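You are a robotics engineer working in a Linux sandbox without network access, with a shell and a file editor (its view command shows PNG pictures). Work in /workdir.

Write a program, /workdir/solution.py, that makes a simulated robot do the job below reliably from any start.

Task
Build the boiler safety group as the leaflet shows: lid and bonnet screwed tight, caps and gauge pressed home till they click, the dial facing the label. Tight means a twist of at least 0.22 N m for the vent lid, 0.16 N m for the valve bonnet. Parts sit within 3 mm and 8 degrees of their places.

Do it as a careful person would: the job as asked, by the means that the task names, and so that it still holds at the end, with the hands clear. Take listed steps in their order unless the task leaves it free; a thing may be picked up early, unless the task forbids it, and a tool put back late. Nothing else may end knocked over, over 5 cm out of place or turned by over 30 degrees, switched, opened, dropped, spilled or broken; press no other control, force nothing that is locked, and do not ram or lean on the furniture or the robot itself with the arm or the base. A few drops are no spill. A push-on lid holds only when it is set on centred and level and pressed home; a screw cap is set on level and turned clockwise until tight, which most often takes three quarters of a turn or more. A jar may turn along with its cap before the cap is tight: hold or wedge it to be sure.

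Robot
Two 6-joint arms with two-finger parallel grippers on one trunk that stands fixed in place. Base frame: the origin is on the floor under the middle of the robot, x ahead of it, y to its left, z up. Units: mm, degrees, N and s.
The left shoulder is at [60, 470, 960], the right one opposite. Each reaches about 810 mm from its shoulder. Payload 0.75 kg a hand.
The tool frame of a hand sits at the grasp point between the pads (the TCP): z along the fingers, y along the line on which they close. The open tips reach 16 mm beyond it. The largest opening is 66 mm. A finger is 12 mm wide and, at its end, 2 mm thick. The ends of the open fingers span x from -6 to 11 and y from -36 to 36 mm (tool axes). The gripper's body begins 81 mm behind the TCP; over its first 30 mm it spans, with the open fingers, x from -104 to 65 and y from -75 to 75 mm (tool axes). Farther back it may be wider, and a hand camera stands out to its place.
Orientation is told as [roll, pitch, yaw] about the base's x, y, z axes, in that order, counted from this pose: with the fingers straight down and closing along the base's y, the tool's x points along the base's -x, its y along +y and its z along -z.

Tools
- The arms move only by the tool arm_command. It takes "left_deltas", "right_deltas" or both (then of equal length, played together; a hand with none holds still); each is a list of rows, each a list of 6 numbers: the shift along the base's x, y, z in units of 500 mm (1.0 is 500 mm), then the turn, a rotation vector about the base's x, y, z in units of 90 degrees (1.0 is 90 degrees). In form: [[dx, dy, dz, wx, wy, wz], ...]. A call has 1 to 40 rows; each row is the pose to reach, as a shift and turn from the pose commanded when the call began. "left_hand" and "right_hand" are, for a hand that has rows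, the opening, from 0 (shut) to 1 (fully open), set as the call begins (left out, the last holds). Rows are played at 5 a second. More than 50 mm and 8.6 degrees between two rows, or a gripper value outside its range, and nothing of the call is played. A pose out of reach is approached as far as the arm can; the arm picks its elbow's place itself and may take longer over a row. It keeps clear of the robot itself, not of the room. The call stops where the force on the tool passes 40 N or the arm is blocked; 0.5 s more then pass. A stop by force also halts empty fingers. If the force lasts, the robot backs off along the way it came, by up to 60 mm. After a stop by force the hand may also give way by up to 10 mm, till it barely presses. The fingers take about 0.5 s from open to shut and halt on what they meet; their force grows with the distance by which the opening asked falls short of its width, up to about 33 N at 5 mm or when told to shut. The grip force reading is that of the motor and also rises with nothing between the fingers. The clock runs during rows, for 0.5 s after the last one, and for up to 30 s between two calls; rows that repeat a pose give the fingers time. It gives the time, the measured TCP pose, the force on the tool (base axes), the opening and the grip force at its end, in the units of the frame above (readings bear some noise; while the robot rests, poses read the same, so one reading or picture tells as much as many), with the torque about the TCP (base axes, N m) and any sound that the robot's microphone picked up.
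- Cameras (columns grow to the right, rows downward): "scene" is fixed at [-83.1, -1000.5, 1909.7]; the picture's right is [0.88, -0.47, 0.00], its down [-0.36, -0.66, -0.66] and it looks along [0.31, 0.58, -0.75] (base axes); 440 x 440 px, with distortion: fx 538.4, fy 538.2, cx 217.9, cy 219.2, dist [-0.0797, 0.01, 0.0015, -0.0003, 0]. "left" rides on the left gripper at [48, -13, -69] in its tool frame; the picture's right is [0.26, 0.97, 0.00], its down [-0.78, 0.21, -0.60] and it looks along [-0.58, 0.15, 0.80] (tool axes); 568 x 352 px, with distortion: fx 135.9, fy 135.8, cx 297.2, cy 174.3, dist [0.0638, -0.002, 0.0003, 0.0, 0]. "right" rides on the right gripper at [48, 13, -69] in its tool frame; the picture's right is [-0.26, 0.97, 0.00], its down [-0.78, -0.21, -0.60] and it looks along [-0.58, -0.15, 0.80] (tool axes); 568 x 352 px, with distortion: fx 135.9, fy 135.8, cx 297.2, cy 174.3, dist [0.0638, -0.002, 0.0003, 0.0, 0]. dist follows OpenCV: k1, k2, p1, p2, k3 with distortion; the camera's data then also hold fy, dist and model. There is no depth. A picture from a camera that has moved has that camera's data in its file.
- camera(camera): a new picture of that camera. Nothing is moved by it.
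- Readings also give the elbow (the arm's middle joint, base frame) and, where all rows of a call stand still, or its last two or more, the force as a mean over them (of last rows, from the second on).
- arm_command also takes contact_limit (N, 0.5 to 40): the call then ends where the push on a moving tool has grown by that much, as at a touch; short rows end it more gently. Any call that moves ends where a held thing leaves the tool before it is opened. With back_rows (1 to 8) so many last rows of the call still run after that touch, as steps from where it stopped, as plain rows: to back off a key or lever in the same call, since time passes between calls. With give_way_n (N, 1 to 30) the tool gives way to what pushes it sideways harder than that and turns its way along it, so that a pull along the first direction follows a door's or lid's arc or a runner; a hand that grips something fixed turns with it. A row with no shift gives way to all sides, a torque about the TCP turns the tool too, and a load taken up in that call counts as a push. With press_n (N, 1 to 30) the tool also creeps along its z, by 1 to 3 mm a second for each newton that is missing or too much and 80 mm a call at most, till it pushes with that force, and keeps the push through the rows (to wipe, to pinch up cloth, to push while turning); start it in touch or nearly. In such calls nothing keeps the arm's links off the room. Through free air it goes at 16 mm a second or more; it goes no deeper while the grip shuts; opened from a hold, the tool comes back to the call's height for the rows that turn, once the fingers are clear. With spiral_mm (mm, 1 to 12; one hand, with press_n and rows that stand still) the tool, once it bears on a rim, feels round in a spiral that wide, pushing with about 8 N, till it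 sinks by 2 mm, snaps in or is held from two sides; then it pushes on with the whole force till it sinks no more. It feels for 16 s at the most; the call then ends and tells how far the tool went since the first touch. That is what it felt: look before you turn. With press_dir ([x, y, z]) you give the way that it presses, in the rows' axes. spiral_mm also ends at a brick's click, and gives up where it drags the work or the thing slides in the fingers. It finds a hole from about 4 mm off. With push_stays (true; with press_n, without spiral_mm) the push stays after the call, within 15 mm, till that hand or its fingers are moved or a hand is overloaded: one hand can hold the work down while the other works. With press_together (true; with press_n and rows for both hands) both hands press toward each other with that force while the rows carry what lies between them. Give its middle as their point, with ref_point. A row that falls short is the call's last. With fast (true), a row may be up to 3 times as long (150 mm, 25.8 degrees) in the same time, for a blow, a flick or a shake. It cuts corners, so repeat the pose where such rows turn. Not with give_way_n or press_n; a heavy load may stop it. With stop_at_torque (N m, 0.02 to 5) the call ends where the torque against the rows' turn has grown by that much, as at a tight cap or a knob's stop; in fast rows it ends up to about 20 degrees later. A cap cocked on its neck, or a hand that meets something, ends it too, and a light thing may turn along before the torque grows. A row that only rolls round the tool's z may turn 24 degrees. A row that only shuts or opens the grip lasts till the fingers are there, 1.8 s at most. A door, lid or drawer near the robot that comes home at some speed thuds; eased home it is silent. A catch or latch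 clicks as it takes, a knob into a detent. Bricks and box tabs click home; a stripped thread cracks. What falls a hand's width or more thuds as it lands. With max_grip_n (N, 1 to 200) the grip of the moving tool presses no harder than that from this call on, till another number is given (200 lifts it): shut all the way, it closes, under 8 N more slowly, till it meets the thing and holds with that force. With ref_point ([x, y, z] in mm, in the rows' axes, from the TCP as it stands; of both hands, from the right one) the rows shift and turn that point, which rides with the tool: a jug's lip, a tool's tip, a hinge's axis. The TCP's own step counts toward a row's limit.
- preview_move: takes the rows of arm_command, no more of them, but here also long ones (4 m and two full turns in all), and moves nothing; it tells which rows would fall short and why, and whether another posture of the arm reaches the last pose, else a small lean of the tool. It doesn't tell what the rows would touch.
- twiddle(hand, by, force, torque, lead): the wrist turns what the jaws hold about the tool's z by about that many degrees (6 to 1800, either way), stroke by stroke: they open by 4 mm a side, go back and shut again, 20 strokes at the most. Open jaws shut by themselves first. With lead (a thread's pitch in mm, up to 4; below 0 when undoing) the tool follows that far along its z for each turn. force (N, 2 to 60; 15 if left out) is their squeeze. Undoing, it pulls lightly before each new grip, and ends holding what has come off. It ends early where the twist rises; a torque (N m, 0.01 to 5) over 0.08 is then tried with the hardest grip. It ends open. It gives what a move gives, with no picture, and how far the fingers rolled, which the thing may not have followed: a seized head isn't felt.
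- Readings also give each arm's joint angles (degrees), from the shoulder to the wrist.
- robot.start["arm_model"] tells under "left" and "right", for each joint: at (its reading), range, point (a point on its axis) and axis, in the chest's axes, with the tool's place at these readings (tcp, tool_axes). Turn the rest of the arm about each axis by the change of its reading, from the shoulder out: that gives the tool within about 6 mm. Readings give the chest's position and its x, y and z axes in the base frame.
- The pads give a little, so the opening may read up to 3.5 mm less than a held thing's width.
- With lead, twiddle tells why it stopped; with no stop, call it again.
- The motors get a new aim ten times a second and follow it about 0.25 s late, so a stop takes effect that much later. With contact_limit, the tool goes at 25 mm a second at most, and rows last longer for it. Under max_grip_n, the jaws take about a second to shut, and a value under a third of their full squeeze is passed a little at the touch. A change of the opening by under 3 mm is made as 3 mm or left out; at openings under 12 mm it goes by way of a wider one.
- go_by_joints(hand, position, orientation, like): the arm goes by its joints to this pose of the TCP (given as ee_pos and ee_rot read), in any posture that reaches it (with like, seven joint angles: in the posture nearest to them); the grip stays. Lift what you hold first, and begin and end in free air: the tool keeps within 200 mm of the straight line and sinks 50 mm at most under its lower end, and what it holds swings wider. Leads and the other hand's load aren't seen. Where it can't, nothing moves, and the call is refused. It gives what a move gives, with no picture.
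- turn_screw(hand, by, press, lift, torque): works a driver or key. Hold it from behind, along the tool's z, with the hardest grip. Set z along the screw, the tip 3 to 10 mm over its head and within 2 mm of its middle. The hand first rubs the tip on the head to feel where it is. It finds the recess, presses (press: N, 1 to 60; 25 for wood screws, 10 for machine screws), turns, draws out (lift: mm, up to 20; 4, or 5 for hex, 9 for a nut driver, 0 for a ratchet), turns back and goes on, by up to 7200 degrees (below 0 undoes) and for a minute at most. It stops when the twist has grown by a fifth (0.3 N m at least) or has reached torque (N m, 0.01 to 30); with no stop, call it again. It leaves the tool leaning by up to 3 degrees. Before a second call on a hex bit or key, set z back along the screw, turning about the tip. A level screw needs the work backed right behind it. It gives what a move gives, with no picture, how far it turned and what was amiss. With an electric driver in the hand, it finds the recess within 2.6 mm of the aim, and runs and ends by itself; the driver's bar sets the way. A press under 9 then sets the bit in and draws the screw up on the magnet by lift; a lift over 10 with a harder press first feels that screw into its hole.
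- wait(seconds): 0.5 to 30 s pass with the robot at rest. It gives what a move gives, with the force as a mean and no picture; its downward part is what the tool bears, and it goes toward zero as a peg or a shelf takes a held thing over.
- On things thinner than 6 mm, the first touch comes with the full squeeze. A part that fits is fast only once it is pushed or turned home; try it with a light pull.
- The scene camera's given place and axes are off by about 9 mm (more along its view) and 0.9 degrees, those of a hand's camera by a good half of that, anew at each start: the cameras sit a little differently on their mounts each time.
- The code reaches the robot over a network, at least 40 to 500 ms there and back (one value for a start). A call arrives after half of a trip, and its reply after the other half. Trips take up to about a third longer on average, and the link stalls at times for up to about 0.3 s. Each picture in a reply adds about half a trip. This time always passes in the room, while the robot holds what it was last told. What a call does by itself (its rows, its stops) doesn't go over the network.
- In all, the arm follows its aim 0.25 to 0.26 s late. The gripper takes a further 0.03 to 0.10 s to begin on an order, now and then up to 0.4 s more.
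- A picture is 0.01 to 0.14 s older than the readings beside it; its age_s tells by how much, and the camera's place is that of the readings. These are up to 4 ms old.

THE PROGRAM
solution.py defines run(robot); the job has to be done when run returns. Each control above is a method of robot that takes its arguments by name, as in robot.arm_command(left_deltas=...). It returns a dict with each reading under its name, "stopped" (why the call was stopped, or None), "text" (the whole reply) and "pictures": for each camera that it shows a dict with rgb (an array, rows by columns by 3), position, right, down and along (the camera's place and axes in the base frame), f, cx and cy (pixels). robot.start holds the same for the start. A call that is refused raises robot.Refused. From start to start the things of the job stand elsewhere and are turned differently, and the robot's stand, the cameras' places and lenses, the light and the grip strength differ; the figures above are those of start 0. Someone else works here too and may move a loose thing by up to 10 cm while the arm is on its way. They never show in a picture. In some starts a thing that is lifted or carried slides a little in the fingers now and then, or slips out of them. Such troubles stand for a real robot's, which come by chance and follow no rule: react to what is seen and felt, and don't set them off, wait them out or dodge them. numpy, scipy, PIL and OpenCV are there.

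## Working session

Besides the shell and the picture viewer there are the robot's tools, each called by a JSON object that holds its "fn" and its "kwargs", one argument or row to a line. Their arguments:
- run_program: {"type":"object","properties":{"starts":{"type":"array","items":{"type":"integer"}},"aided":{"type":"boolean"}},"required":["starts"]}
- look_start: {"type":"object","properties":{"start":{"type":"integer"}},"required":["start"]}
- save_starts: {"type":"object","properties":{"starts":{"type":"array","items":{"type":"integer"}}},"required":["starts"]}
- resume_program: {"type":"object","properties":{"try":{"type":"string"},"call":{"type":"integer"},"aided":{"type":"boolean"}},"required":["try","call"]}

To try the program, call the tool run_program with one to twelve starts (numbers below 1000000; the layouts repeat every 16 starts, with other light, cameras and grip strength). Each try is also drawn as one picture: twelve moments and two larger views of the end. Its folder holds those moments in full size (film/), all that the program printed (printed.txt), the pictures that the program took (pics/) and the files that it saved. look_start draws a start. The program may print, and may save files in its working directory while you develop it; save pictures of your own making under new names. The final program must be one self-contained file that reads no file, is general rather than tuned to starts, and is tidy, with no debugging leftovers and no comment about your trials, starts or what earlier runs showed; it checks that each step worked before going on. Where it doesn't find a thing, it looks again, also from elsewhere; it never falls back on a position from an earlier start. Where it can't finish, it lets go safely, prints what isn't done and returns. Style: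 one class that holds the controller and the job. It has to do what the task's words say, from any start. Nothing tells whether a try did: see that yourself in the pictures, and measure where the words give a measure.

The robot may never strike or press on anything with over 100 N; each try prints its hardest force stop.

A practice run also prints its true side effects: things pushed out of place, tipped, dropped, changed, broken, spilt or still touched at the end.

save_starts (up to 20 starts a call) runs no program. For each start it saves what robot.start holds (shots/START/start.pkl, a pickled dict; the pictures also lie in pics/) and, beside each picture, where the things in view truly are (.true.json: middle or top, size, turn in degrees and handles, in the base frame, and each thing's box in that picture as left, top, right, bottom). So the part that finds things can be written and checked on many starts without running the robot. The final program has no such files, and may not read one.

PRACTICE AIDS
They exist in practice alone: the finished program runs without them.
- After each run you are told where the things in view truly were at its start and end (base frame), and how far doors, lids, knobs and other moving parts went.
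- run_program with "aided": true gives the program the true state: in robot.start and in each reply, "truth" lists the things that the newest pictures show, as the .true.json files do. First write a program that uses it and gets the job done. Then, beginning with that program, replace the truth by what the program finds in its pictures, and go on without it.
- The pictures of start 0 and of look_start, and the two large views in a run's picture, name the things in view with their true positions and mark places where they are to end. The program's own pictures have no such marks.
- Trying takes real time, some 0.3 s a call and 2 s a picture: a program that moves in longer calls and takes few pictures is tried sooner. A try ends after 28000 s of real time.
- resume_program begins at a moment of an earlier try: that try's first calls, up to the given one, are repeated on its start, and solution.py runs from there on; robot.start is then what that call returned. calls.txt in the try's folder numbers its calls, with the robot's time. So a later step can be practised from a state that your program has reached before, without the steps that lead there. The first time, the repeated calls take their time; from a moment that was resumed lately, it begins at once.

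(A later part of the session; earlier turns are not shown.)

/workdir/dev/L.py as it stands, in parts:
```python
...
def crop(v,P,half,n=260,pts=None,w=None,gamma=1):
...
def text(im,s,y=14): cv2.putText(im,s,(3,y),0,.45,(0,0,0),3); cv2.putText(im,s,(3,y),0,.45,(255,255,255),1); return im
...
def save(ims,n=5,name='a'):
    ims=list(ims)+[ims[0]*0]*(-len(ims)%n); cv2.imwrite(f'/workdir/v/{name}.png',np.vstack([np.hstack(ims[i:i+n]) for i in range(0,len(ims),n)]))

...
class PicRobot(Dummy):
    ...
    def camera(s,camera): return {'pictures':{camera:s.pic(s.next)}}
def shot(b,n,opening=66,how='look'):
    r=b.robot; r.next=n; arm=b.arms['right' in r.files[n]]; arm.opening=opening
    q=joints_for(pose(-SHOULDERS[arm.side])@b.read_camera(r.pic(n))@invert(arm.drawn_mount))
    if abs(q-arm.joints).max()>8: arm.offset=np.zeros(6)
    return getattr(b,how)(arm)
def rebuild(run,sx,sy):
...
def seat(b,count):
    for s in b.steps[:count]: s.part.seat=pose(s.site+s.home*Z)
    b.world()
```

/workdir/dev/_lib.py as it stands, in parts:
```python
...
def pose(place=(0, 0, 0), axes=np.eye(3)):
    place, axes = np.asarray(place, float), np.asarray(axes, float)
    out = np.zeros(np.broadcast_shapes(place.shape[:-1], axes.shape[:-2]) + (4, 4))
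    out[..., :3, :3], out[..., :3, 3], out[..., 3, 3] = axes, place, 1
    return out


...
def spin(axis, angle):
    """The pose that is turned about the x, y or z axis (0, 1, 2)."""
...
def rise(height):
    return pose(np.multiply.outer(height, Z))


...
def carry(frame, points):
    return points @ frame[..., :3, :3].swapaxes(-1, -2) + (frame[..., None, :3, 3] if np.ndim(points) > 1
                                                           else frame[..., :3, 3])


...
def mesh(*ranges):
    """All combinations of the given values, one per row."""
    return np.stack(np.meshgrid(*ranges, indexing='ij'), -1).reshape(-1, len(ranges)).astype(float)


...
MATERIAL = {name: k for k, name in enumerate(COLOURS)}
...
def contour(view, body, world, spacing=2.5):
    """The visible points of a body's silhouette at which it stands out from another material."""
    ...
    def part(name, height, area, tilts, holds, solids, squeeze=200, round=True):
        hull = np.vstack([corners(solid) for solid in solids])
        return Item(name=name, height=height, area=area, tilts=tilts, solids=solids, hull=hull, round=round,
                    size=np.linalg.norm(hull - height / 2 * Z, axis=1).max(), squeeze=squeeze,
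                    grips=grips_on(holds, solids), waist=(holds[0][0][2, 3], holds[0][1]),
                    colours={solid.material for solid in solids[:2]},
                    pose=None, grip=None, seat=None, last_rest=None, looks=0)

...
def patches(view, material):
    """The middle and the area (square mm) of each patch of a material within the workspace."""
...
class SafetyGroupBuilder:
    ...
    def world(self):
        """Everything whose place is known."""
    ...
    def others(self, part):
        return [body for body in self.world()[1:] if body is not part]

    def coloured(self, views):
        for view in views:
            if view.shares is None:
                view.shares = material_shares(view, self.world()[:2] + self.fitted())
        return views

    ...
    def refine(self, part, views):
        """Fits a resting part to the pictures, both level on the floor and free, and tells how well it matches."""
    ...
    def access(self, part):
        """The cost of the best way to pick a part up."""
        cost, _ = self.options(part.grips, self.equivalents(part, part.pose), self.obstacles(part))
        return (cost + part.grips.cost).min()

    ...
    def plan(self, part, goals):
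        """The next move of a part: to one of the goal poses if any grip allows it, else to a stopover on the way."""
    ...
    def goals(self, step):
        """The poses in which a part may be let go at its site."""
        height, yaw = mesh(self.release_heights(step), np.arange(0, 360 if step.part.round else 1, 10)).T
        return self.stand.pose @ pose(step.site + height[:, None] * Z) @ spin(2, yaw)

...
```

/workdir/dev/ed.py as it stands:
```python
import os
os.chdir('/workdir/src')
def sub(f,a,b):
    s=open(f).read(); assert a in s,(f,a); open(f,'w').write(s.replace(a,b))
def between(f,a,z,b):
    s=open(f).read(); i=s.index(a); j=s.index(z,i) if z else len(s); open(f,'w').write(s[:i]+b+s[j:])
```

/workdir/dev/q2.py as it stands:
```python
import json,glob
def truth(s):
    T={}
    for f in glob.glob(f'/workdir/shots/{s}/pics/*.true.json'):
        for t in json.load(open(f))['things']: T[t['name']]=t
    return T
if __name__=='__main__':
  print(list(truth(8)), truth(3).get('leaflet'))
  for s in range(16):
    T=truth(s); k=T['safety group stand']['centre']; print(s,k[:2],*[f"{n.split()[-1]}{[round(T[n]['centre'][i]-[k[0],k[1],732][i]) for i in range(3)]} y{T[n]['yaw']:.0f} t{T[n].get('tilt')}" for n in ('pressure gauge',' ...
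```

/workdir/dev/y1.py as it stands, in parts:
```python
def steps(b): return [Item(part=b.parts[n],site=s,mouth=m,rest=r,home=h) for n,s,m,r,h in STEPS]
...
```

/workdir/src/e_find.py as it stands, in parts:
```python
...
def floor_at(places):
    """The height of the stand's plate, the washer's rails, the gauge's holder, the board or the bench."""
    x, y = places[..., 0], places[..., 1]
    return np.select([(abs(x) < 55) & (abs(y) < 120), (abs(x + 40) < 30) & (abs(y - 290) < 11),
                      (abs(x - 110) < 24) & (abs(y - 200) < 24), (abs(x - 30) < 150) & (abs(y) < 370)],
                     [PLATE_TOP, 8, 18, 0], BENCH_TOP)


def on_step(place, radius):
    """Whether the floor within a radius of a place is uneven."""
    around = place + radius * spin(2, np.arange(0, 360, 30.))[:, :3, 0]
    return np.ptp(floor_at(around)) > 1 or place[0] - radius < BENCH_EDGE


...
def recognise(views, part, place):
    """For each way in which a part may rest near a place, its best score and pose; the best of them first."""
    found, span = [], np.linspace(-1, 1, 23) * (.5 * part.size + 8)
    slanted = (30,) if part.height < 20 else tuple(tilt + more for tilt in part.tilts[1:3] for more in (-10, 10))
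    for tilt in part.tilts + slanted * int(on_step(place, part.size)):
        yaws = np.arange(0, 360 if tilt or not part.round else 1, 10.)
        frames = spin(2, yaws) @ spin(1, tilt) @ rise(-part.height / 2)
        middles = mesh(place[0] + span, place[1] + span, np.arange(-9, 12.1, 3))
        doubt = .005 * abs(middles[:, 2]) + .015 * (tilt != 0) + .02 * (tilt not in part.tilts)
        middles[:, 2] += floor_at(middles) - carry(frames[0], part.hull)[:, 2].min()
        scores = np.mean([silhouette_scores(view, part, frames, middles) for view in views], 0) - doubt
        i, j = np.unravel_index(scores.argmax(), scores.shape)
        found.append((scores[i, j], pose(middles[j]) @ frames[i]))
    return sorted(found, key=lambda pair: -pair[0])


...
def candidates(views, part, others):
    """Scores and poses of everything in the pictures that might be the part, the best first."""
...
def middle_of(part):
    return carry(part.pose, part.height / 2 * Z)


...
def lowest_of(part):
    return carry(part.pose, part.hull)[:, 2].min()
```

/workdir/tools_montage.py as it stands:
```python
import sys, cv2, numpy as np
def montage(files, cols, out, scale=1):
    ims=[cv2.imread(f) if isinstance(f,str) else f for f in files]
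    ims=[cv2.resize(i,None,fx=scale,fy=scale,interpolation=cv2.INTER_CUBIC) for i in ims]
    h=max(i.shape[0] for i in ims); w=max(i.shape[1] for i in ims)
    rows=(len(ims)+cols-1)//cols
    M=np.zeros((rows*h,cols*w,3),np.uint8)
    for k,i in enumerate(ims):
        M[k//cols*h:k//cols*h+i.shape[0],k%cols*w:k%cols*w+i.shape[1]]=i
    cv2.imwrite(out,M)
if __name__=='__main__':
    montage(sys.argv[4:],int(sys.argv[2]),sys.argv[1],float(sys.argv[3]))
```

View /workdir/runs/054_start208/film.png

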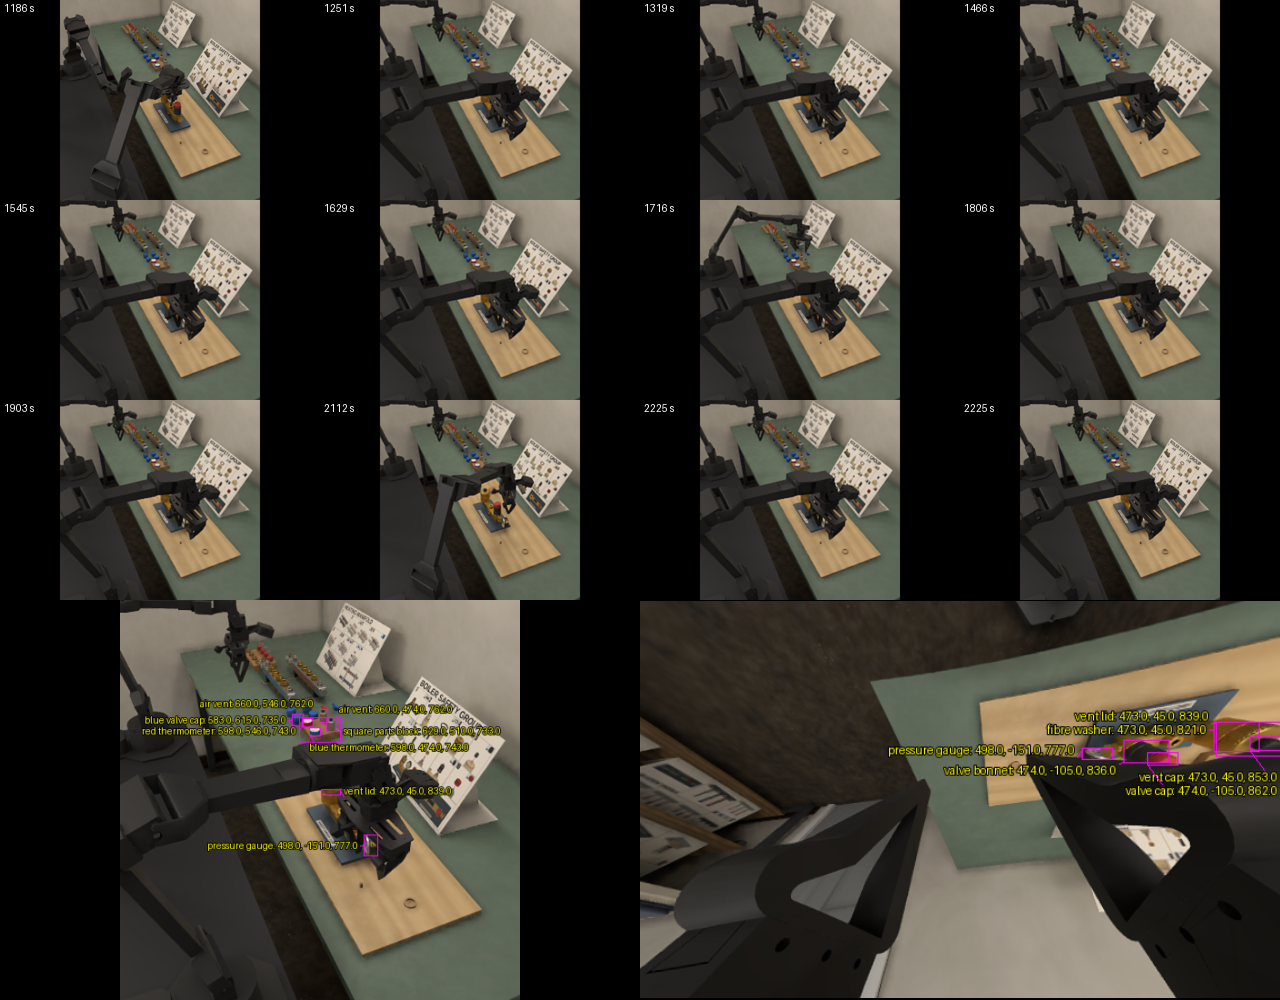

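```bash
cd /workdir/dev; cat > e1.py <<'E'
from ed import *
between('e_find.py',"    found, span = [], np.linspace","        scores = np.mean([silhouette_scores",'''    found, span = [], np.linspace(-1, 1, 23) * (.5 * part.size + 8)
    slanted = (30,) if part.height < 20 else tuple(tilt + more for tilt in part.tilts[1:3] for more in (-10, 10))
    rests = [(spin(1, tilt), .015 * (tilt != 0)) for tilt in part.tilts]
    rests += [(spin(1, tilt), .035) for tilt in slanted if on_step(place, part.size)]
    rests += [(spin(0, roll), .035) for roll in range(60, 301, 30) if not part.round]
    for rest, rarity in rests:
        frames = spin(2, np.arange(0, 360 if rarity or not part.round else 1, 10.)) @ rest @ rise(-part.height / 2)
        middles = mesh(place[0] + span, place[1] + span, np.arange(-9, 12.1, 3))
        doubt = rarity + .005 * abs(middles[:, 2])
        middles[:, 2] += floor_at(middles) - carry(frames[0], part.hull)[:, 2].min()
''')
sub('e_find.py','''    """For each way in which a part may rest near a place, its best score and pose; the best of them first."""''','''    """For each way in which a part may rest near a place (level, across a step, or the gauge on its rim), its best
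    score and pose; the best of them first."""''')
E
python e1.py; cat > z16.py <<'E'
from L import *
b=rebuild('050_start208',473,-30); seat(b,9); b.stand_pushed=True; b.robot=PicRobot('054_start208'); g=b.parts['pressure gauge']
P=np.array([25,-121,45.]); V=[]; ims=[]
for n in sorted(b.robot.files)[:34]:
    if 'right' not in b.robot.files[n]: continue
    v=shot(b,n); 
    if np.linalg.norm(v.camera[:3,3]-P)>300: continue
    t=time.time(); c=candidates(b.coloured([v]),g,b.others(g)); V.append((c[0][0] if c else 0,v))
    print(n,v.camera[:3,3].round(),'%.1fs'%(time.time()-t),[(round(float(s),2),middle_of(Item(pose=f,height=73)).round().tolist(),f[2,:3].round(1).tolist()) for s,f in c[:2]])
views=[v for _,v in sorted(V,key=lambda p:-p[0])[:3]]; found=[]
for s,g.pose in candidates(views,g,b.others(g))[:4]:
    sc=b.refine(g,views); found.append((sc,g.pose)); print(round(s,2),round(sc,2),middle_of(g),g.pose[2,:3],lowest_of(g))
g.pose=max(found,key=lambda p:p[0])[1]; print('access',b.access(g))
save([crop(v,P,60,380,contour(v,g,b.world(),1.5).point) for v in views],3)
m=b.plan(g,b.goals(b.steps[9])); print(m.arm.side,m.cost,m.final,m.width,m.end)
E
timeout 500 python z16.py
```

```text
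660 [-63.  -4. 237.] 0.6s []
662 [ -9. -64. 238.] 0.6s []
664 [-46. -44. 246.] 0.4s []
666 [-41. -56. 242.] 0.4s []
668 [-151.  -50.  245.] 0.4s []
670 [ 42. -79. 220.] 0.6s []
676 [ -34. -181.  245.] 0.4s []
683 [-161. -190.  245.] 0.4s []
689 [  60. -186.  239.] 0.4s []
695 [ -42. -310.  245.] 0.5s []
707 [  75. -303.  245.] 0.4s []
728 [-65.   7. 246.] 0.4s []
730 [-62.   9. 241.] 0.5s []
734 [ -4. -21. 208.] 0.4s []
740 [ -41. -130.  246.] 0.3s []
746 [-176. -137.  244.] 0.3s []
753 [  41. -103.  233.] 0.3s []Traceback (most recent call last):
  File "/workdir/dev/z16.py", line 13, in <module>
    g.pose=max(found,key=lambda p:p[0])[1]; print('access',b.access(g))
           ~~~^^^^^^^^^^^^^^^^^^^^^^^^^
ValueError: max() iterable argument is empty
```

View /workdir/v/a.png

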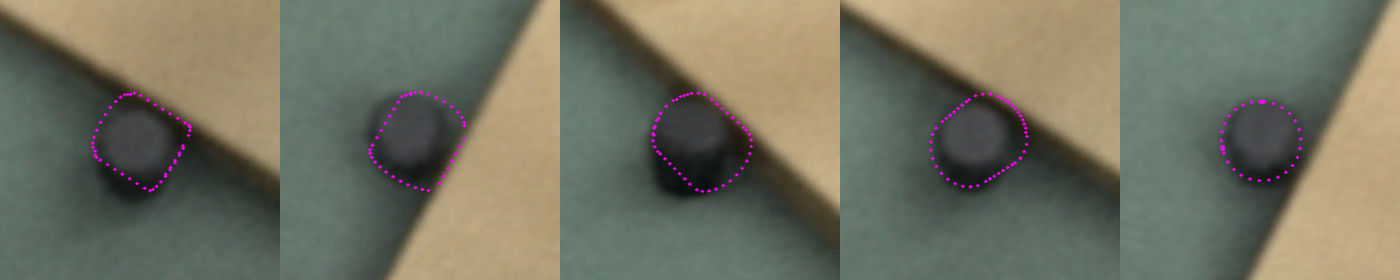

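```bash
cd /workdir/dev; cat z16.py; cat ../src/l_find.py
```

```text
from L import *
b=rebuild('050_start208',473,-30); seat(b,9); b.stand_pushed=True; b.robot=PicRobot('054_start208'); g=b.parts['pressure gauge']
P=np.array([25,-121,45.]); V=[]; ims=[]
for n in sorted(b.robot.files)[:34]:
    if 'right' not in b.robot.files[n]: continue
    v=shot(b,n); 
    if np.linalg.norm(v.camera[:3,3]-P)>300: continue
    t=time.time(); c=candidates(b.coloured([v]),g,b.others(g)); V.append((c[0][0] if c else 0,v))
    print(n,v.camera[:3,3].round(),'%.1fs'%(time.time()-t),[(round(float(s),2),middle_of(Item(pose=f,height=73)).round().tolist(),f[2,:3].round(1).tolist()) for s,f in c[:2]])
views=[v for _,v in sorted(V,key=lambda p:-p[0])[:3]]; found=[]
for s,g.pose in candidates(views,g,b.others(g))[:4]:
    sc=b.refine(g,views); found.append((sc,g.pose)); print(round(s,2),round(sc,2),middle_of(g),g.pose[2,:3],lowest_of(g))
g.pose=max(found,key=lambda p:p[0])[1]; print('access',b.access(g))
save([crop(v,P,60,380,contour(v,g,b.world(),1.5).point) for v in views],3)
m=b.plan(g,b.goals(b.steps[9])); print(m.arm.side,m.cost,m.final,m.width,m.end)

    # ------------------------------------------------------------------------------------------- finding parts

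    def others(self, part):
        return [body for body in self.world()[1:] if body is not part]

    def coloured(self, views):
        for view in views:
            if view.shares is None:
                view.shares = material_shares(view, self.world()[:2] + self.fitted())
        return views

    def nearest_arm(self, place):
        return min(self.arms, key=lambda arm: np.linalg.norm(place - self.shoulder(arm)))

    def spot(self, parts, views, mistakes=()):
        """Takes rough poses of the parts from the pictures, but none that has proved wrong. The places are shared
        out among all loose parts so that the matches are best in all; an earlier match counts as a fair one."""
        loose = [part for part in self.parts.values() if part.seat is None]
        fixed, claims = [self.stand] + self.fitted(), []
        for k, part in enumerate(loose):
            if part.name in (wanted.name for wanted in parts):
                matches = [(score, frame) for score, frame in candidates(self.coloured(views), part, fixed)
                           if all(np.linalg.norm(carry(frame, part.height / 2 * Z) - place) > 20 for place in mistakes)]
            else:
                matches = [(.42, part.pose)] * (part.pose is not None)
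            claims += [Item(**dict(vars(part), score=score, pose=frame, number=k)) for score, frame in matches]
        places, best = [], {}
        for claim in sorted((claim for claim in claims if claim.score > .25), key=lambda claim: -claim.score):
            place = next((k for k, first in enumerate(places) if overlap(claim, first)), len(places))
            places += [claim] * (place == len(places))
            best.setdefault((claim.number, place), claim)
        worth = np.zeros((len(loose), len(places)))
        for pair, claim in best.items():
            worth[pair] = claim.score - .2
        shared = [best[pair] for pair in zip(*linear_sum_assignment(worth, maximize=True)) if pair in best]
        for part in loose:
            part.pose = None
        for claim in shared:
            loose[claim.number].pose = claim.pose

    def search(self, part, near, mistakes):
        """Looks over the bench for a part, starting from the given place."""
        places = np.vstack([near * [1, 1, 0], mesh([-110, 20, 140], [-430, -290, -150, 0, 150, 290, 430], [0])])
        for turned in (0, 50):
            for place in sorted(places, key=lambda place: np.linalg.norm(place - near)):
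                arm = self.nearest_arm(place)
                self.spot([part], [self.look_at(arm, place, 250, turned * arm.sign)], mistakes)
                if part.pose is not None:
                    return
        raise Trouble(f'the {part.name} is nowhere to be seen')

    def refine(self, part, views):
        """Fits a resting part to the pictures, both level on the floor and free, and tells how well it matches."""
        start, middle, found = part.pose, middle_of(part), []
        tilt = angle_between(start[:3, 2], Z)
        lever, tries = start[:3, 3] - middle, []
        for rest in {abs(rest) for rest in part.tilts + (180,) if abs(abs(rest) - tilt) < 12}:
            axes = turn(unit(np.cross(Z, start[:3, 2]) + 1e-9 * X) * (rest - tilt)) @ start[:3, :3]
            part.pose = pose(middle, axes) @ rise(-part.height / 2)
            level = rise(floor_at(middle) - lowest_of(part)) @ part.pose
            tries.append((level, variance([2.5, 2.5, .3], [.7, .7, 5]), 0))
        if len(views) > 1 or not tries or abs(tries[0][0][2, 3] - start[2, 3]) > 2 or abs(rest - tilt) > 3:
            spread = variance(3, 7) if len(views) > 1 else variance([2, 2, .7], [1.5, 1.5, 3])
            tries.append((start, spread, .05 if on_step(middle, part.size) else .12))
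        for part.pose, spread, doubt in tries:
            fit = fit_body(part, views, self.world(), hinged(spread, np.eye(3), lever), (5, 4, 3, 2, 2))
            frame, middles = pose(-middle_of(part)) @ part.pose, middle_of(part) + mesh([-.5, .5], [-.5, .5], [0])
            covers = [silhouette_scores(view, part, frame[None], middles).max() for view in self.coloured(views)]
            found.append(((np.mean(covers) + fit.support - doubt) / 2, part.pose))
        score, part.pose = max(found, key=lambda pair: pair[0])
        return score

    def tell_ends(self, part, views):
        """A cap's outline hardly tells which end is open, so look into one of them."""
        place, axis = middle_of(part), part.pose[:3, 2]
        if abs(axis[2]) < .6:
            arm = self.nearest_arm(place)
            turned = wrap(2 * (heading(axis) - self.outward(arm, place))) / 2
            views = [self.look_at(arm, place, 150, turned + aside, 50) for aside in (-15, 15)]
            self.refine(part, views)
        foot, depth = np.mean([hollowness(view, part) for view in views], 0)
        self.note('ends', part, [hollowness(view, part) for view in views], views=views)
        if (foot > .5) != (depth > .2):
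            part.pose = part.pose @ rise(part.height) @ spin(1, 180)

    def is_another(self, part, views, score):
        """Whether another loose part of like colour matches far better at a part's place. It then gets that place."""
        place, frame = middle_of(part), part.pose
        part.pose = None
        for other in self.parts.values():
            if score < .6 and other is not part and other.seat is None and other.colours & part.colours:
                before, other.pose = other.pose, recognise(views, other, place)[0][1]
                if self.refine(other, views) > score + .25:
                    return True
                other.pose = before
        part.pose = frame
        return False

    def find(self, part):
        """Measures a loose part's pose from close by: from two sides, or from three where the floor is uneven. The
        sides differ from one time to the next, and of two like matches the upright one is taken."""
        mistakes, place = [], 0 * Z
        for _ in range(6):
            if part.pose is None:
                self.search(part, place, mistakes)
            place, aside, part.looks = middle_of(part), (0, 20, -20)[part.looks % 3], part.looks + 1
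            sides = ((-40, 25), (40, 25), (0, 55 if place[0] > -60 else -5))[:2 + on_step(place, part.size + 5)]
            arm = self.nearest_arm(place)
            views = [self.look_at(arm, place, 150, turned + aside, slant) for turned, slant in sides]
            found = [(self.refine(part, views), part.pose)]
            for _, part.pose in candidates(views, part, self.others(part))[:4]:
                found.append((self.refine(part, views), part.pose))
            score, part.pose = max(found, key=lambda pair: pair[0] + .03 * (abs(pair[1][2, 2]) > .97))
            self.note('find', part, [round(s, 2) for s, _ in found], views=views)
            if score > .38 and np.linalg.norm(middle_of(part) - place) < 30 and not self.is_another(part, views, score):
                if part.name in CAPS:
                    self.tell_ends(part, views)
                return
            mistakes.append(place)
            self.spot([part], views[-1:], mistakes)
        raise Trouble(f'the {part.name} could not be made out')
```

```bash
cd /workdir/dev; cat ../src/e_find.py; cat L.py; cat mk.py; wc -l ../src/*
```

```text
# --------------------------------------------------------------------------------------------- finding parts

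def material_shares(view, known):
    """For each material, how surely each pixel shows it in front of the known bodies."""
    odds, eye = material_odds(view), view.camera[:3, 3]
    expected = cast(known, eye, view.arm.rays @ view.camera[:3, :3].T)[1].reshape(len(view.rgb) // 2, -1)
    behind = odds['wood'] + odds['bench']
    for name, k in MATERIAL.items():
        behind += odds[name] * cv2.resize(cv2.dilate(np.float32(expected == k), np.ones((3, 3))), behind.shape[::-1])
    odds['black'] *= cv2.resize(np.float32(expected != MATERIAL['room']), behind.shape[::-1])
    names = ('brass', 'white', 'black', 'red', 'fibre', 'steel')
    rivals = 2 * behind + .15 * sum(odds[name] for name in names)
    return {MATERIAL[name]: odds[name] / (.85 * odds[name] + rivals) * (1 - view.hidden) for name in names}


def patches(view, material):
    """The middle and the area (square mm) of each patch of a material within the workspace."""
    _, _, stats, middles = cv2.connectedComponentsWithStats(np.uint8(view.shares[material] > .5))
    eye, local = view.camera[:3, 3], sight_lines(view, np.nan_to_num(middles))
    rays = local @ view.camera[:3, :3].T
    depth = (10 - eye[2]) / np.minimum(rays[:, 2], -1e-3)
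    places = eye + depth[:, None] * rays
    areas = stats[:, cv2.CC_STAT_AREA] * depth ** 2 / view.focal.prod() / np.linalg.norm(local, axis=1)
    keep = np.all((places[:, :2] > WORKSPACE[0]) & (places[:, :2] < WORKSPACE[1]), 1) & (unit(rays)[:, 2] < -.5)
    keep &= (stats[:, cv2.CC_STAT_AREA] > 8) & ~np.all(places[:, :2] > (90, 465), 1)
    return list(zip(places[keep], areas[keep]))


def floor_at(places):
    """The height of the stand's plate, the washer's rails, the gauge's holder, the board or the bench."""
    x, y = places[..., 0], places[..., 1]
    return np.select([(abs(x) < 55) & (abs(y) < 120), (abs(x + 40) < 30) & (abs(y - 290) < 11),
                      (abs(x - 110) < 24) & (abs(y - 200) < 24), (abs(x - 30) < 150) & (abs(y) < 370)],
                     [PLATE_TOP, 8, 18, 0], BENCH_TOP)


def on_step(place, radius):
    """Whether the floor within a radius of a place is uneven."""
    around = place + radius * spin(2, np.arange(0, 360, 30.))[:, :3, 0]
    return np.ptp(floor_at(around)) > 1 or place[0] - radius < BENCH_EDGE


def silhouette_scores(view, part, frames, middles):
    """How well a part, turned about its middle as each frame says, covers its own colours at each of the middles."""
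    eye, centre = view.camera[:3, 3], middles.mean(0)
    ahead = unit(centre - eye)
    right = unit(np.cross(ahead, Z + .01 * X))
    step, axes = part.size / 17, np.array([np.cross(ahead, right), right])
    shifts = (middles - eye) @ axes.T / ((middles - eye) @ ahead)[:, None] * np.linalg.norm(centre - eye) / step
    spare = int(abs(shifts).max()) + 2
    window, inner = (centre + mesh(*[np.arange(-n, n + 1)] * 2).reshape(2 * n + 1, -1, 2) * step @ axes
                     for n in (22 + spare, 22))
    shares = {solid.material: sample(view.shares[solid.material], project(view, window), outside=0)
              for solid in part.solids}
    any_share = np.max(list(shares.values()), 0)
    back = invert(pose(centre) @ frames)
    rays = (inner - eye).reshape(-1, 3) @ back[:, :3, :3].swapaxes(1, 2)
    origins = np.broadcast_to(carry(back, eye)[:, None], rays.shape)
    drawn = cast([Item(pose=np.eye(4), solids=[solid]) for solid in part.solids], origins, rays)[2].reshape(-1, 45, 45)
    materials = np.array([solid.material for solid in part.solids] + [-1])
    margin, scores = np.ones((2 * int(np.clip(3.5 / step, 2, 4)) + 1,) * 2), []
    for labels in drawn:
        inside = np.float32(labels >= 0)
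        ring = cv2.dilate(inside, margin) - inside
        weight = inside / (1 + cv2.distanceTransform(np.uint8(inside), cv2.DIST_L2, 3).clip(1.5, 6)) ** 2
        weight, ring = weight / weight.sum(), ring / ring.sum()
        patterns = [(share, weight * (materials[labels] == k)) for k, share in shares.items()] + [(any_share, -ring)]
        score = sum(cv2.matchTemplate(share, pattern, cv2.TM_CCORR) for share, pattern in patterns)
        scores.append(sample(score, shifts[None, :, ::-1] + spare)[0])
    return np.array(scores)


def recognise(views, part, place):
    """For each way in which a part may rest near a place (level, across a step, or the gauge on its rim), its best
    score and pose; the best of them first."""
    found, span = [], np.linspace(-1, 1, 23) * (.5 * part.size + 8)
    slanted = (30,) if part.height < 20 else tuple(tilt + more for tilt in part.tilts[1:3] for more in (-10, 10))
    rests = [(spin(1, tilt), .015 * (tilt != 0)) for tilt in part.tilts]
    rests += [(spin(1, tilt), .035) for tilt in slanted if on_step(place, part.size)]
    rests += [(spin(0, roll), .035) for roll in range(60, 301, 30) if not part.round]
    for rest, rarity in rests:
        frames = spin(2, np.arange(0, 360 if rarity or not part.round else 1, 10.)) @ rest @ rise(-part.height / 2)
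        middles = mesh(place[0] + span, place[1] + span, np.arange(-9, 12.1, 3))
        doubt = rarity + .005 * abs(middles[:, 2])
        middles[:, 2] += floor_at(middles) - carry(frames[0], part.hull)[:, 2].min()
        scores = np.mean([silhouette_scores(view, part, frames, middles) for view in views], 0) - doubt
        i, j = np.unravel_index(scores.argmax(), scores.shape)
        found.append((scores[i, j], pose(middles[j]) @ frames[i]))
    return sorted(found, key=lambda pair: -pair[0])


def clear_views(views, place, radius, others):
    """The views that show a place with nothing else in the way, the nearest and steepest first."""
    def clear(view):
        eye = view.camera[:3, 3]
        reach, _, body = cast(others, eye, place - eye)
        free = body[0] < 0 or reach[0] > 1 + radius / np.linalg.norm(place - eye)
        return (free and unit(place - eye)[2] < -.45
                and in_sight(view, place + mesh([-radius, radius], [-radius, radius], [0])).all())
    return sorted(filter(clear, views), key=lambda view: np.sum((view.camera[:3, 3] - place) ** 2 * [2, 2, 1]))


def candidates(views, part, others):
    """Scores and poses of everything in the pictures that might be the part, the best first."""
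    places, found = [], []
    spots = [(np.linalg.norm(place - view.camera[:3, 3]), place) for view in views for material in part.colours
             for place, area in patches(view, material) if .3 < area / part.area < 3]
    for _, place in sorted(spots, key=lambda pair: pair[0]):
        if all(np.linalg.norm(place - other) > .5 * part.size + 10 for other in places):
            shown = clear_views(views, place, .6 * part.size, others)[:3]
            if shown:
                places.append(place)
                for score, frame in recognise(shown, part, place):
                    middle = carry(frame, part.height / 2 * Z)
                    if cast(others, middle * [1, 1, 0] + 200 * Z, -Z)[0][0] > 199 - max(floor_at(middle), 0):
                        found.append((score - .1 * (len(shown) < 2), frame))
    return sorted(found, key=lambda pair: -pair[0])


def fit_body(body, views, world, spread, radii=(5, 3, 2)):
    """Moves a body till its edges fit the pictures. The spread is that of a turn about its origin."""
    def measure(frame, radius):
        body.pose, found = frame, []
        for k, view in enumerate(views):
            edges = contour(view, body, world, 1.5)
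            swelling, aiming = np.full(len(edges.point), .3), np.kron(np.eye(len(views))[k], .3 * edges.across)
            found.append((np.c_[edge_motion(edges, frame[:3, 3]), swelling, aiming], *find_edges(view, edges, radius)))
        return map(np.concatenate, zip(*found))
    fit = align(body.pose, spread, measure, radii)
    body.pose = fit.pose
    return fit


def hollowness(view, part):
    """Whether a view shows a cap's foot or its top, and how much darker than its edge that end is in the middle."""
    foot = (view.camera[:3, 3] - middle_of(part)) @ part.pose[:3, 2] < 0
    circle = spin(2, np.arange(0, 360, 15.))[:, :3, 0] * part.solids[0].half[0]
    rings = np.array([share * circle + (0 if foot else part.height) * Z for share in (.1, .25, .7)])
    light = np.median(log_colour(sample(view.rgb, project(view, carry(part.pose, rings))))[..., 0], 1)
    return foot, light[2] - light[:2].mean()


def middle_of(part):
    return carry(part.pose, part.height / 2 * Z)


def overlap(one, other):
    """Whether the middle of either part lies straight above or below the other part."""
    return any(np.isfinite(cast([a], middle_of(b) + 200 * Z, -Z)[0][0]) for a, b in ((one, other), (other, one)))


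def lowest_of(part):
    return carry(part.pose, part.hull)[:, 2].min()


import mk,pickle,glob,json,sys,time,os
open('/workdir/dev/_lib.py','w').write(mk.source())
from _lib import *
import _lib
sys.path.append('/workdir')
from tools_montage import montage
np.set_printoptions(precision=2,suppress=True,linewidth=200)
def oldviews():
    V=[]
    for c in pickle.load(open('cams.pkl','rb')):
        o=np.r_[c['S'][:2],732]; hid=c['hide'].astype(np.uint8); hid[:3]=hid[-3:]=1; hid[:,:3]=hid[:,-3:]=1
        V.append(Item(rgb=c['rgb'].astype(np.float32),balance=board_colour(log_colour(cv2.blur(c['rgb'],(3,3))),np.array([5.1,.01,-.29])),q=c['q'],camera=pose(c['t']-o,c['R']),focal=np.array([c['f'],c['fy']]),centre=np.array([c['cx'],c['cy']]),distortion=np.array(c['dist'],float),hidden=hid,side=c['h'],run=c['run'],truth=c['truth'],origin=o,w=c['w'],mount=pose(c['tm'],c['Rm']),read=pose(c['tp'],c['tR'])))
    return V
def crop(v,P,half,n=260,pts=None,w=None,gamma=1):
    P=np.array(P,float); e=v.camera[:3,3]; z=unit(P-e); x=unit(np.cross(z,Z)); y=np.cross(z,x); D=np.linalg.norm(P-e)
    g=np.linspace(-half,half,n); im=sample(np.ascontiguousarray(v.rgb).astype(np.uint8),project(v,P+g[None,:,None]*x+g[:,None,None]*y),cv2.INTER_CUBIC,0)[...,::-1].copy()
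    if gamma!=1: im=(255*(im/255.)**gamma).astype(np.uint8)
    if pts is not None:
        r=pts-e; u=np.c_[r@x,r@y]/(r@z)[:,None]*D
        for i,a in enumerate((u+half)/(2*half)*(n-1)):
            if abs(a).max()<5000: cv2.circle(im,tuple(np.round(a*8).astype(int)),8,(255,0,255) if w is None or w[i]>.3 else (255,255,0),-1,cv2.LINE_AA,3)
    return im
def full(v,pts=None,scale=2,w=None):
    im=cv2.resize(v.rgb[...,::-1].astype(np.uint8),None,fx=scale,fy=scale,interpolation=cv2.INTER_CUBIC)
    if pts is not None and len(pts):
        for i,u in enumerate(project(v,pts)):
            if abs(u).max()<3000: cv2.circle(im,tuple(np.round(((u+.5)*scale-.5)*8).astype(int)),7,(255,0,255) if w is None or w[i]>.3 else (255,255,0),-1,cv2.LINE_AA,3)
    return cv2.rotate(im,cv2.ROTATE_180)
def text(im,s,y=14): cv2.putText(im,s,(3,y),0,.45,(0,0,0),3); cv2.putText(im,s,(3,y),0,.45,(255,255,255),1); return im
exec(open('/workdir/dev/rec.py').read().replace("_pk.load(","_U("),globals())
class _Un(pickle.Unpickler):
    def find_class(s,m,n): return globals()[n] if m in('__main__','<run_path>','solution') else super().find_class(m,n)
def _U(f): return _Un(f).load()
class Dummy:
    class Refused(Exception): pass
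    def __init__(s): s.truth={}
def state(path):
    return load_state(SafetyGroupBuilder,Dummy(),'/workdir/runs/'+path+'.pkl')
def tmid(b,name):
    T=b.robot.truth; return np.array(T[name]['centre'])-[*T['safety group stand']['centre'][:2],732]
def surveyed(s):
    b=state(f'02{6 if s in (2,3,7,11,12) else 2}_start{s}/s1'); b.stand=Item(**vars(STAND)); b.parts={p.name:p for p in make_parts()}; b.views=[]
    for n,f in pickle.load(open('/workdir/dev/surv.pkl','rb'))[s].items(): b.parts[n].pose=f
    return b

def noted(run):
    f=open(f'/workdir/runs/{run}/views.pkl','rb'); out=[]
    while 1:
        try: d=Item(**_U(f))
        except EOFError: return out
        for v in d.views:
            v.rgb=cv2.imdecode(v.rgb,1); v.hidden=cv2.imdecode(v.hidden,0)
        out.append(d)
def scene(d):
    P={p.name:p for p in make_parts()}
    for n,f in d.poses.items(): P[n].pose=f
    st=Item(**dict(vars(STAND),pose=d.stand))
    for v in d.views:
        v.rgb=v.rgb.astype(np.float32); v.arm=Item(rays=sight_lines(v,mesh(np.arange(.5,352,2),np.arange(.5,568,2))[:,::-1].copy()))
        ex=cast([BOARD,st],v.camera[:3,3],v.arm.rays[::7]@v.camera[:3,:3].T)[1]; bd=(ex==MATERIAL['wood'])&(v.hidden[::2,::2].ravel()[::7]==0)
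        if bd.sum()>80: v.balance=board_colour(log_colour(cv2.blur(v.rgb,(3,3))[::2,::2].reshape(-1,3)[::7][bd]))
    return P[d.name],[BOARD,st]+[p for p in P.values() if p.pose is not None]
def tc(d,name=None):
    k=d.truth['safety group kit board']['centre']; return np.array(d.truth[name or d.name]['centre'])-[k[0]-30,k[1],732]
def save(ims,n=5,name='a'):
    ims=list(ims)+[ims[0]*0]*(-len(ims)%n); cv2.imwrite(f'/workdir/v/{name}.png',np.vstack([np.hstack(ims[i:i+n]) for i in range(0,len(ims),n)]))

from q2 import truth
def synth(s):
    r=Dummy(); r.start=pickle.load(open(f'/workdir/shots/{s}/start.pkl','rb')); b=SafetyGroupBuilder(r); T=truth(s); k=T['safety group stand']['centre']; b.layout=np.array([k[0],k[1],732,0.])
    for n,p in b.parts.items():
        if n not in T: continue
        t=T[n]; f=spin(2,t['yaw']-90)@spin(1,t['tilt']) if t['tilt'] else spin(2,t['yaw']+90)
        if t['tilt'] and not p.round: f=f@spin(2,180)
        S=pickle.load(open('/workdir/dev/surv.pkl','rb')).get(s,{}).get(n)
        if t['tilt'] and p.round and S is not None: f=pose(0*Z,S[:3,:3])
        h=carry(f,p.hull); p.pose=pose(np.array(t['centre'])-[k[0],k[1],732]-(h.max(0)+h.min(0))/2)@f
    return b

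class PicRobot(Dummy):
    def __init__(s,run):
        s.truth={}; s.files={int(f.split('/')[-1].split('_')[0]):f for f in glob.glob(f'/workdir/runs/{run}/pics/*.json') if '/000_' not in f}
        s.start=dict(pickle.load(open('/workdir/shots/2/start.pkl','rb')))
    def pic(s,n):
        f=s.files[n]; j=json.load(open(f)); j['rgb']=cv2.imread(f[:-4]+'png')[...,::-1].copy(); return j
    def camera(s,camera): return {'pictures':{camera:s.pic(s.next)}}
def shot(b,n,opening=66,how='look'):
    r=b.robot; r.next=n; arm=b.arms['right' in r.files[n]]; arm.opening=opening
    q=joints_for(pose(-SHOULDERS[arm.side])@b.read_camera(r.pic(n))@invert(arm.drawn_mount))
    if abs(q-arm.joints).max()>8: arm.offset=np.zeros(6)
    return getattr(b,how)(arm)
def rebuild(run,sx,sy):
    r=PicRobot(run); b=SafetyGroupBuilder(r); b.layout=b.rough_layout=np.array([sx,sy,732,0.]); ns=sorted(r.files)
    for arm,own in zip(b.arms,(ns[:9],ns[9:18])):
        views=[]
        for k,n in enumerate(own):
            v=shot(b,n,how='snap'); b.locate(v); views.append(v)
            if 0<k<4: arm.mount=camera_mount(views,arm.drawn_mount); b.calibrate()
        arm.joints=np.array([-8.*arm.sign,-15,112,0,80,0])
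    b.note=lambda *a,**k:None
    return b
def seat(b,count):
    for s in b.steps[:count]: s.part.seat=pose(s.site+s.home*Z)
    b.world()
import glob,sys,re
def source(files=None): return ''.join(open(f).read() for f in sorted(glob.glob('/workdir/src/[a-y]_*.py')))
def clean(s): return re.sub(r'^ *self\.note\(.*\n','',s,flags=re.M)
if __name__=='__main__':
    s=source()
    if len(sys.argv)==1: s=clean(s)
    for f in sys.argv[1:] or ['/workdir/src/z_run.py']: s+=open(f).read()
    compile(s,'solution.py','exec')
    open('/workdir/solution.py','w').write(s)
   175 ../src/a_math.py
    70 ../src/b_shapes.py
   277 ../src/c_edges.py
   152 ../src/d_parts.py
   155 ../src/e_find.py
   391 ../src/k_robot.py
   122 ../src/l_find.py
   115 ../src/m_plan.py
   403 ../src/n_job.py
     4 ../src/z_run.py
  1864 total
```

```bash
cd /workdir/dev; cat > z17.py <<'E'
from L import *
b=rebuild('050_start208',473,-30); seat(b,9); b.stand_pushed=True; b.robot=PicRobot('054_start208'); g=b.parts['pressure gauge']
P=np.array([25,-121,45.]); ims=[]
print(g.colours, g.area, g.size, MATERIAL)
for n in sorted(b.robot.files)[:34]:
    if 'right' not in b.robot.files[n]: continue
    v=shot(b,n); 
    if np.linalg.norm(v.camera[:3,3]-P)>300: continue
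    b.coloured([v])
    print(n,v.camera[:3,3].round(),[(m,p.round().tolist(),round(a)) for m in g.colours for p,a in patches(v,m) if np.linalg.norm(p-P)<120 and a>200])
    ims.append(text(crop(v,P,80,300),str(n)))
save(ims[:10],5)
E
timeout 550 python z17.py
```

```text
{5, 6} 1900 38.421998906876254 {'wood': 0, 'bench': 1, 'plate': 2, 'rim': 3, 'brass': 4, 'white': 5, 'black': 6, 'red': 7, 'fibre': 8, 'steel': 9, 'oak': 10, 'finger': 11, 'room': 12}
660 [-63.  -4. 237.] []
662 [ -9. -64. 238.] [(6, [24.0, -14.0, 10.0], 258)]
664 [-46. -44. 246.] [(6, [-12.0, -19.0, 10.0], 689), (6, [32.0, -9.0, 10.0], 280)]
666 [-41. -56. 242.] [(6, [-13.0, -20.0, 10.0], 628), (6, [43.0, -140.0, 10.0], 349), (6, [31.0, -7.0, 10.0], 260)]
668 [-151.  -50.  245.] [(5, [39.0, -139.0, 10.0], 283), (6, [-1.0, -19.0, 10.0], 749), (6, [76.0, -134.0, 10.0], 434)]
670 [ 42. -79. 220.] []
676 [ -34. -181.  245.] [(5, [132.0, -137.0, 10.0], 768002), (5, [26.0, -103.0, 10.0], 451), (6, [-4.0, -80.0, 10.0], 279), (6, [42.0, -95.0, 10.0], 1063)]
683 [-161. -190.  245.] [(5, [5.0, -123.0, 10.0], 820445), (5, [37.0, -109.0, 10.0], 801), (6, [41.0, -111.0, 10.0], 1082962), (6, [-43.0, -85.0, 10.0], 570), (6, [-0.0, -9.0, 10.0], 856), (6, [69.0, -104.0, 10.0], 506)]
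689 [  60. -186.  239.] [(6, [33.0, -97.0, 10.0], 967)]
695 [ -42. -310.  245.] [(5, [30.0, -71.0, 10.0], 327), (6, [19.0, -102.0, 10.0], 1770), (6, [-8.0, -13.0, 10.0], 464)]
707 [  75. -303.  245.] []
728 [-65.   7. 246.] []
730 [-62.   9. 241.] []
734 [ -4. -21. 208.] [(6, [47.0, -118.0, 10.0], 712)]
740 [ -41. -130.  246.] [(5, [27.0, -113.0, 10.0], 541), (6, [-8.0, -78.0, 10.0], 526), (6, [44.0, -101.0, 10.0], 1017)]
746 [-176. -137.  244.] [(5, [38.0, -117.0, 10.0], 791), (6, [11.0, -228.0, 10.0], 1026291), (6, [80.0, -111.0, 10.0], 454)]
753 [  41. -103.  233.] [(6, [39.0, -126.0, 10.0], 252)]
```

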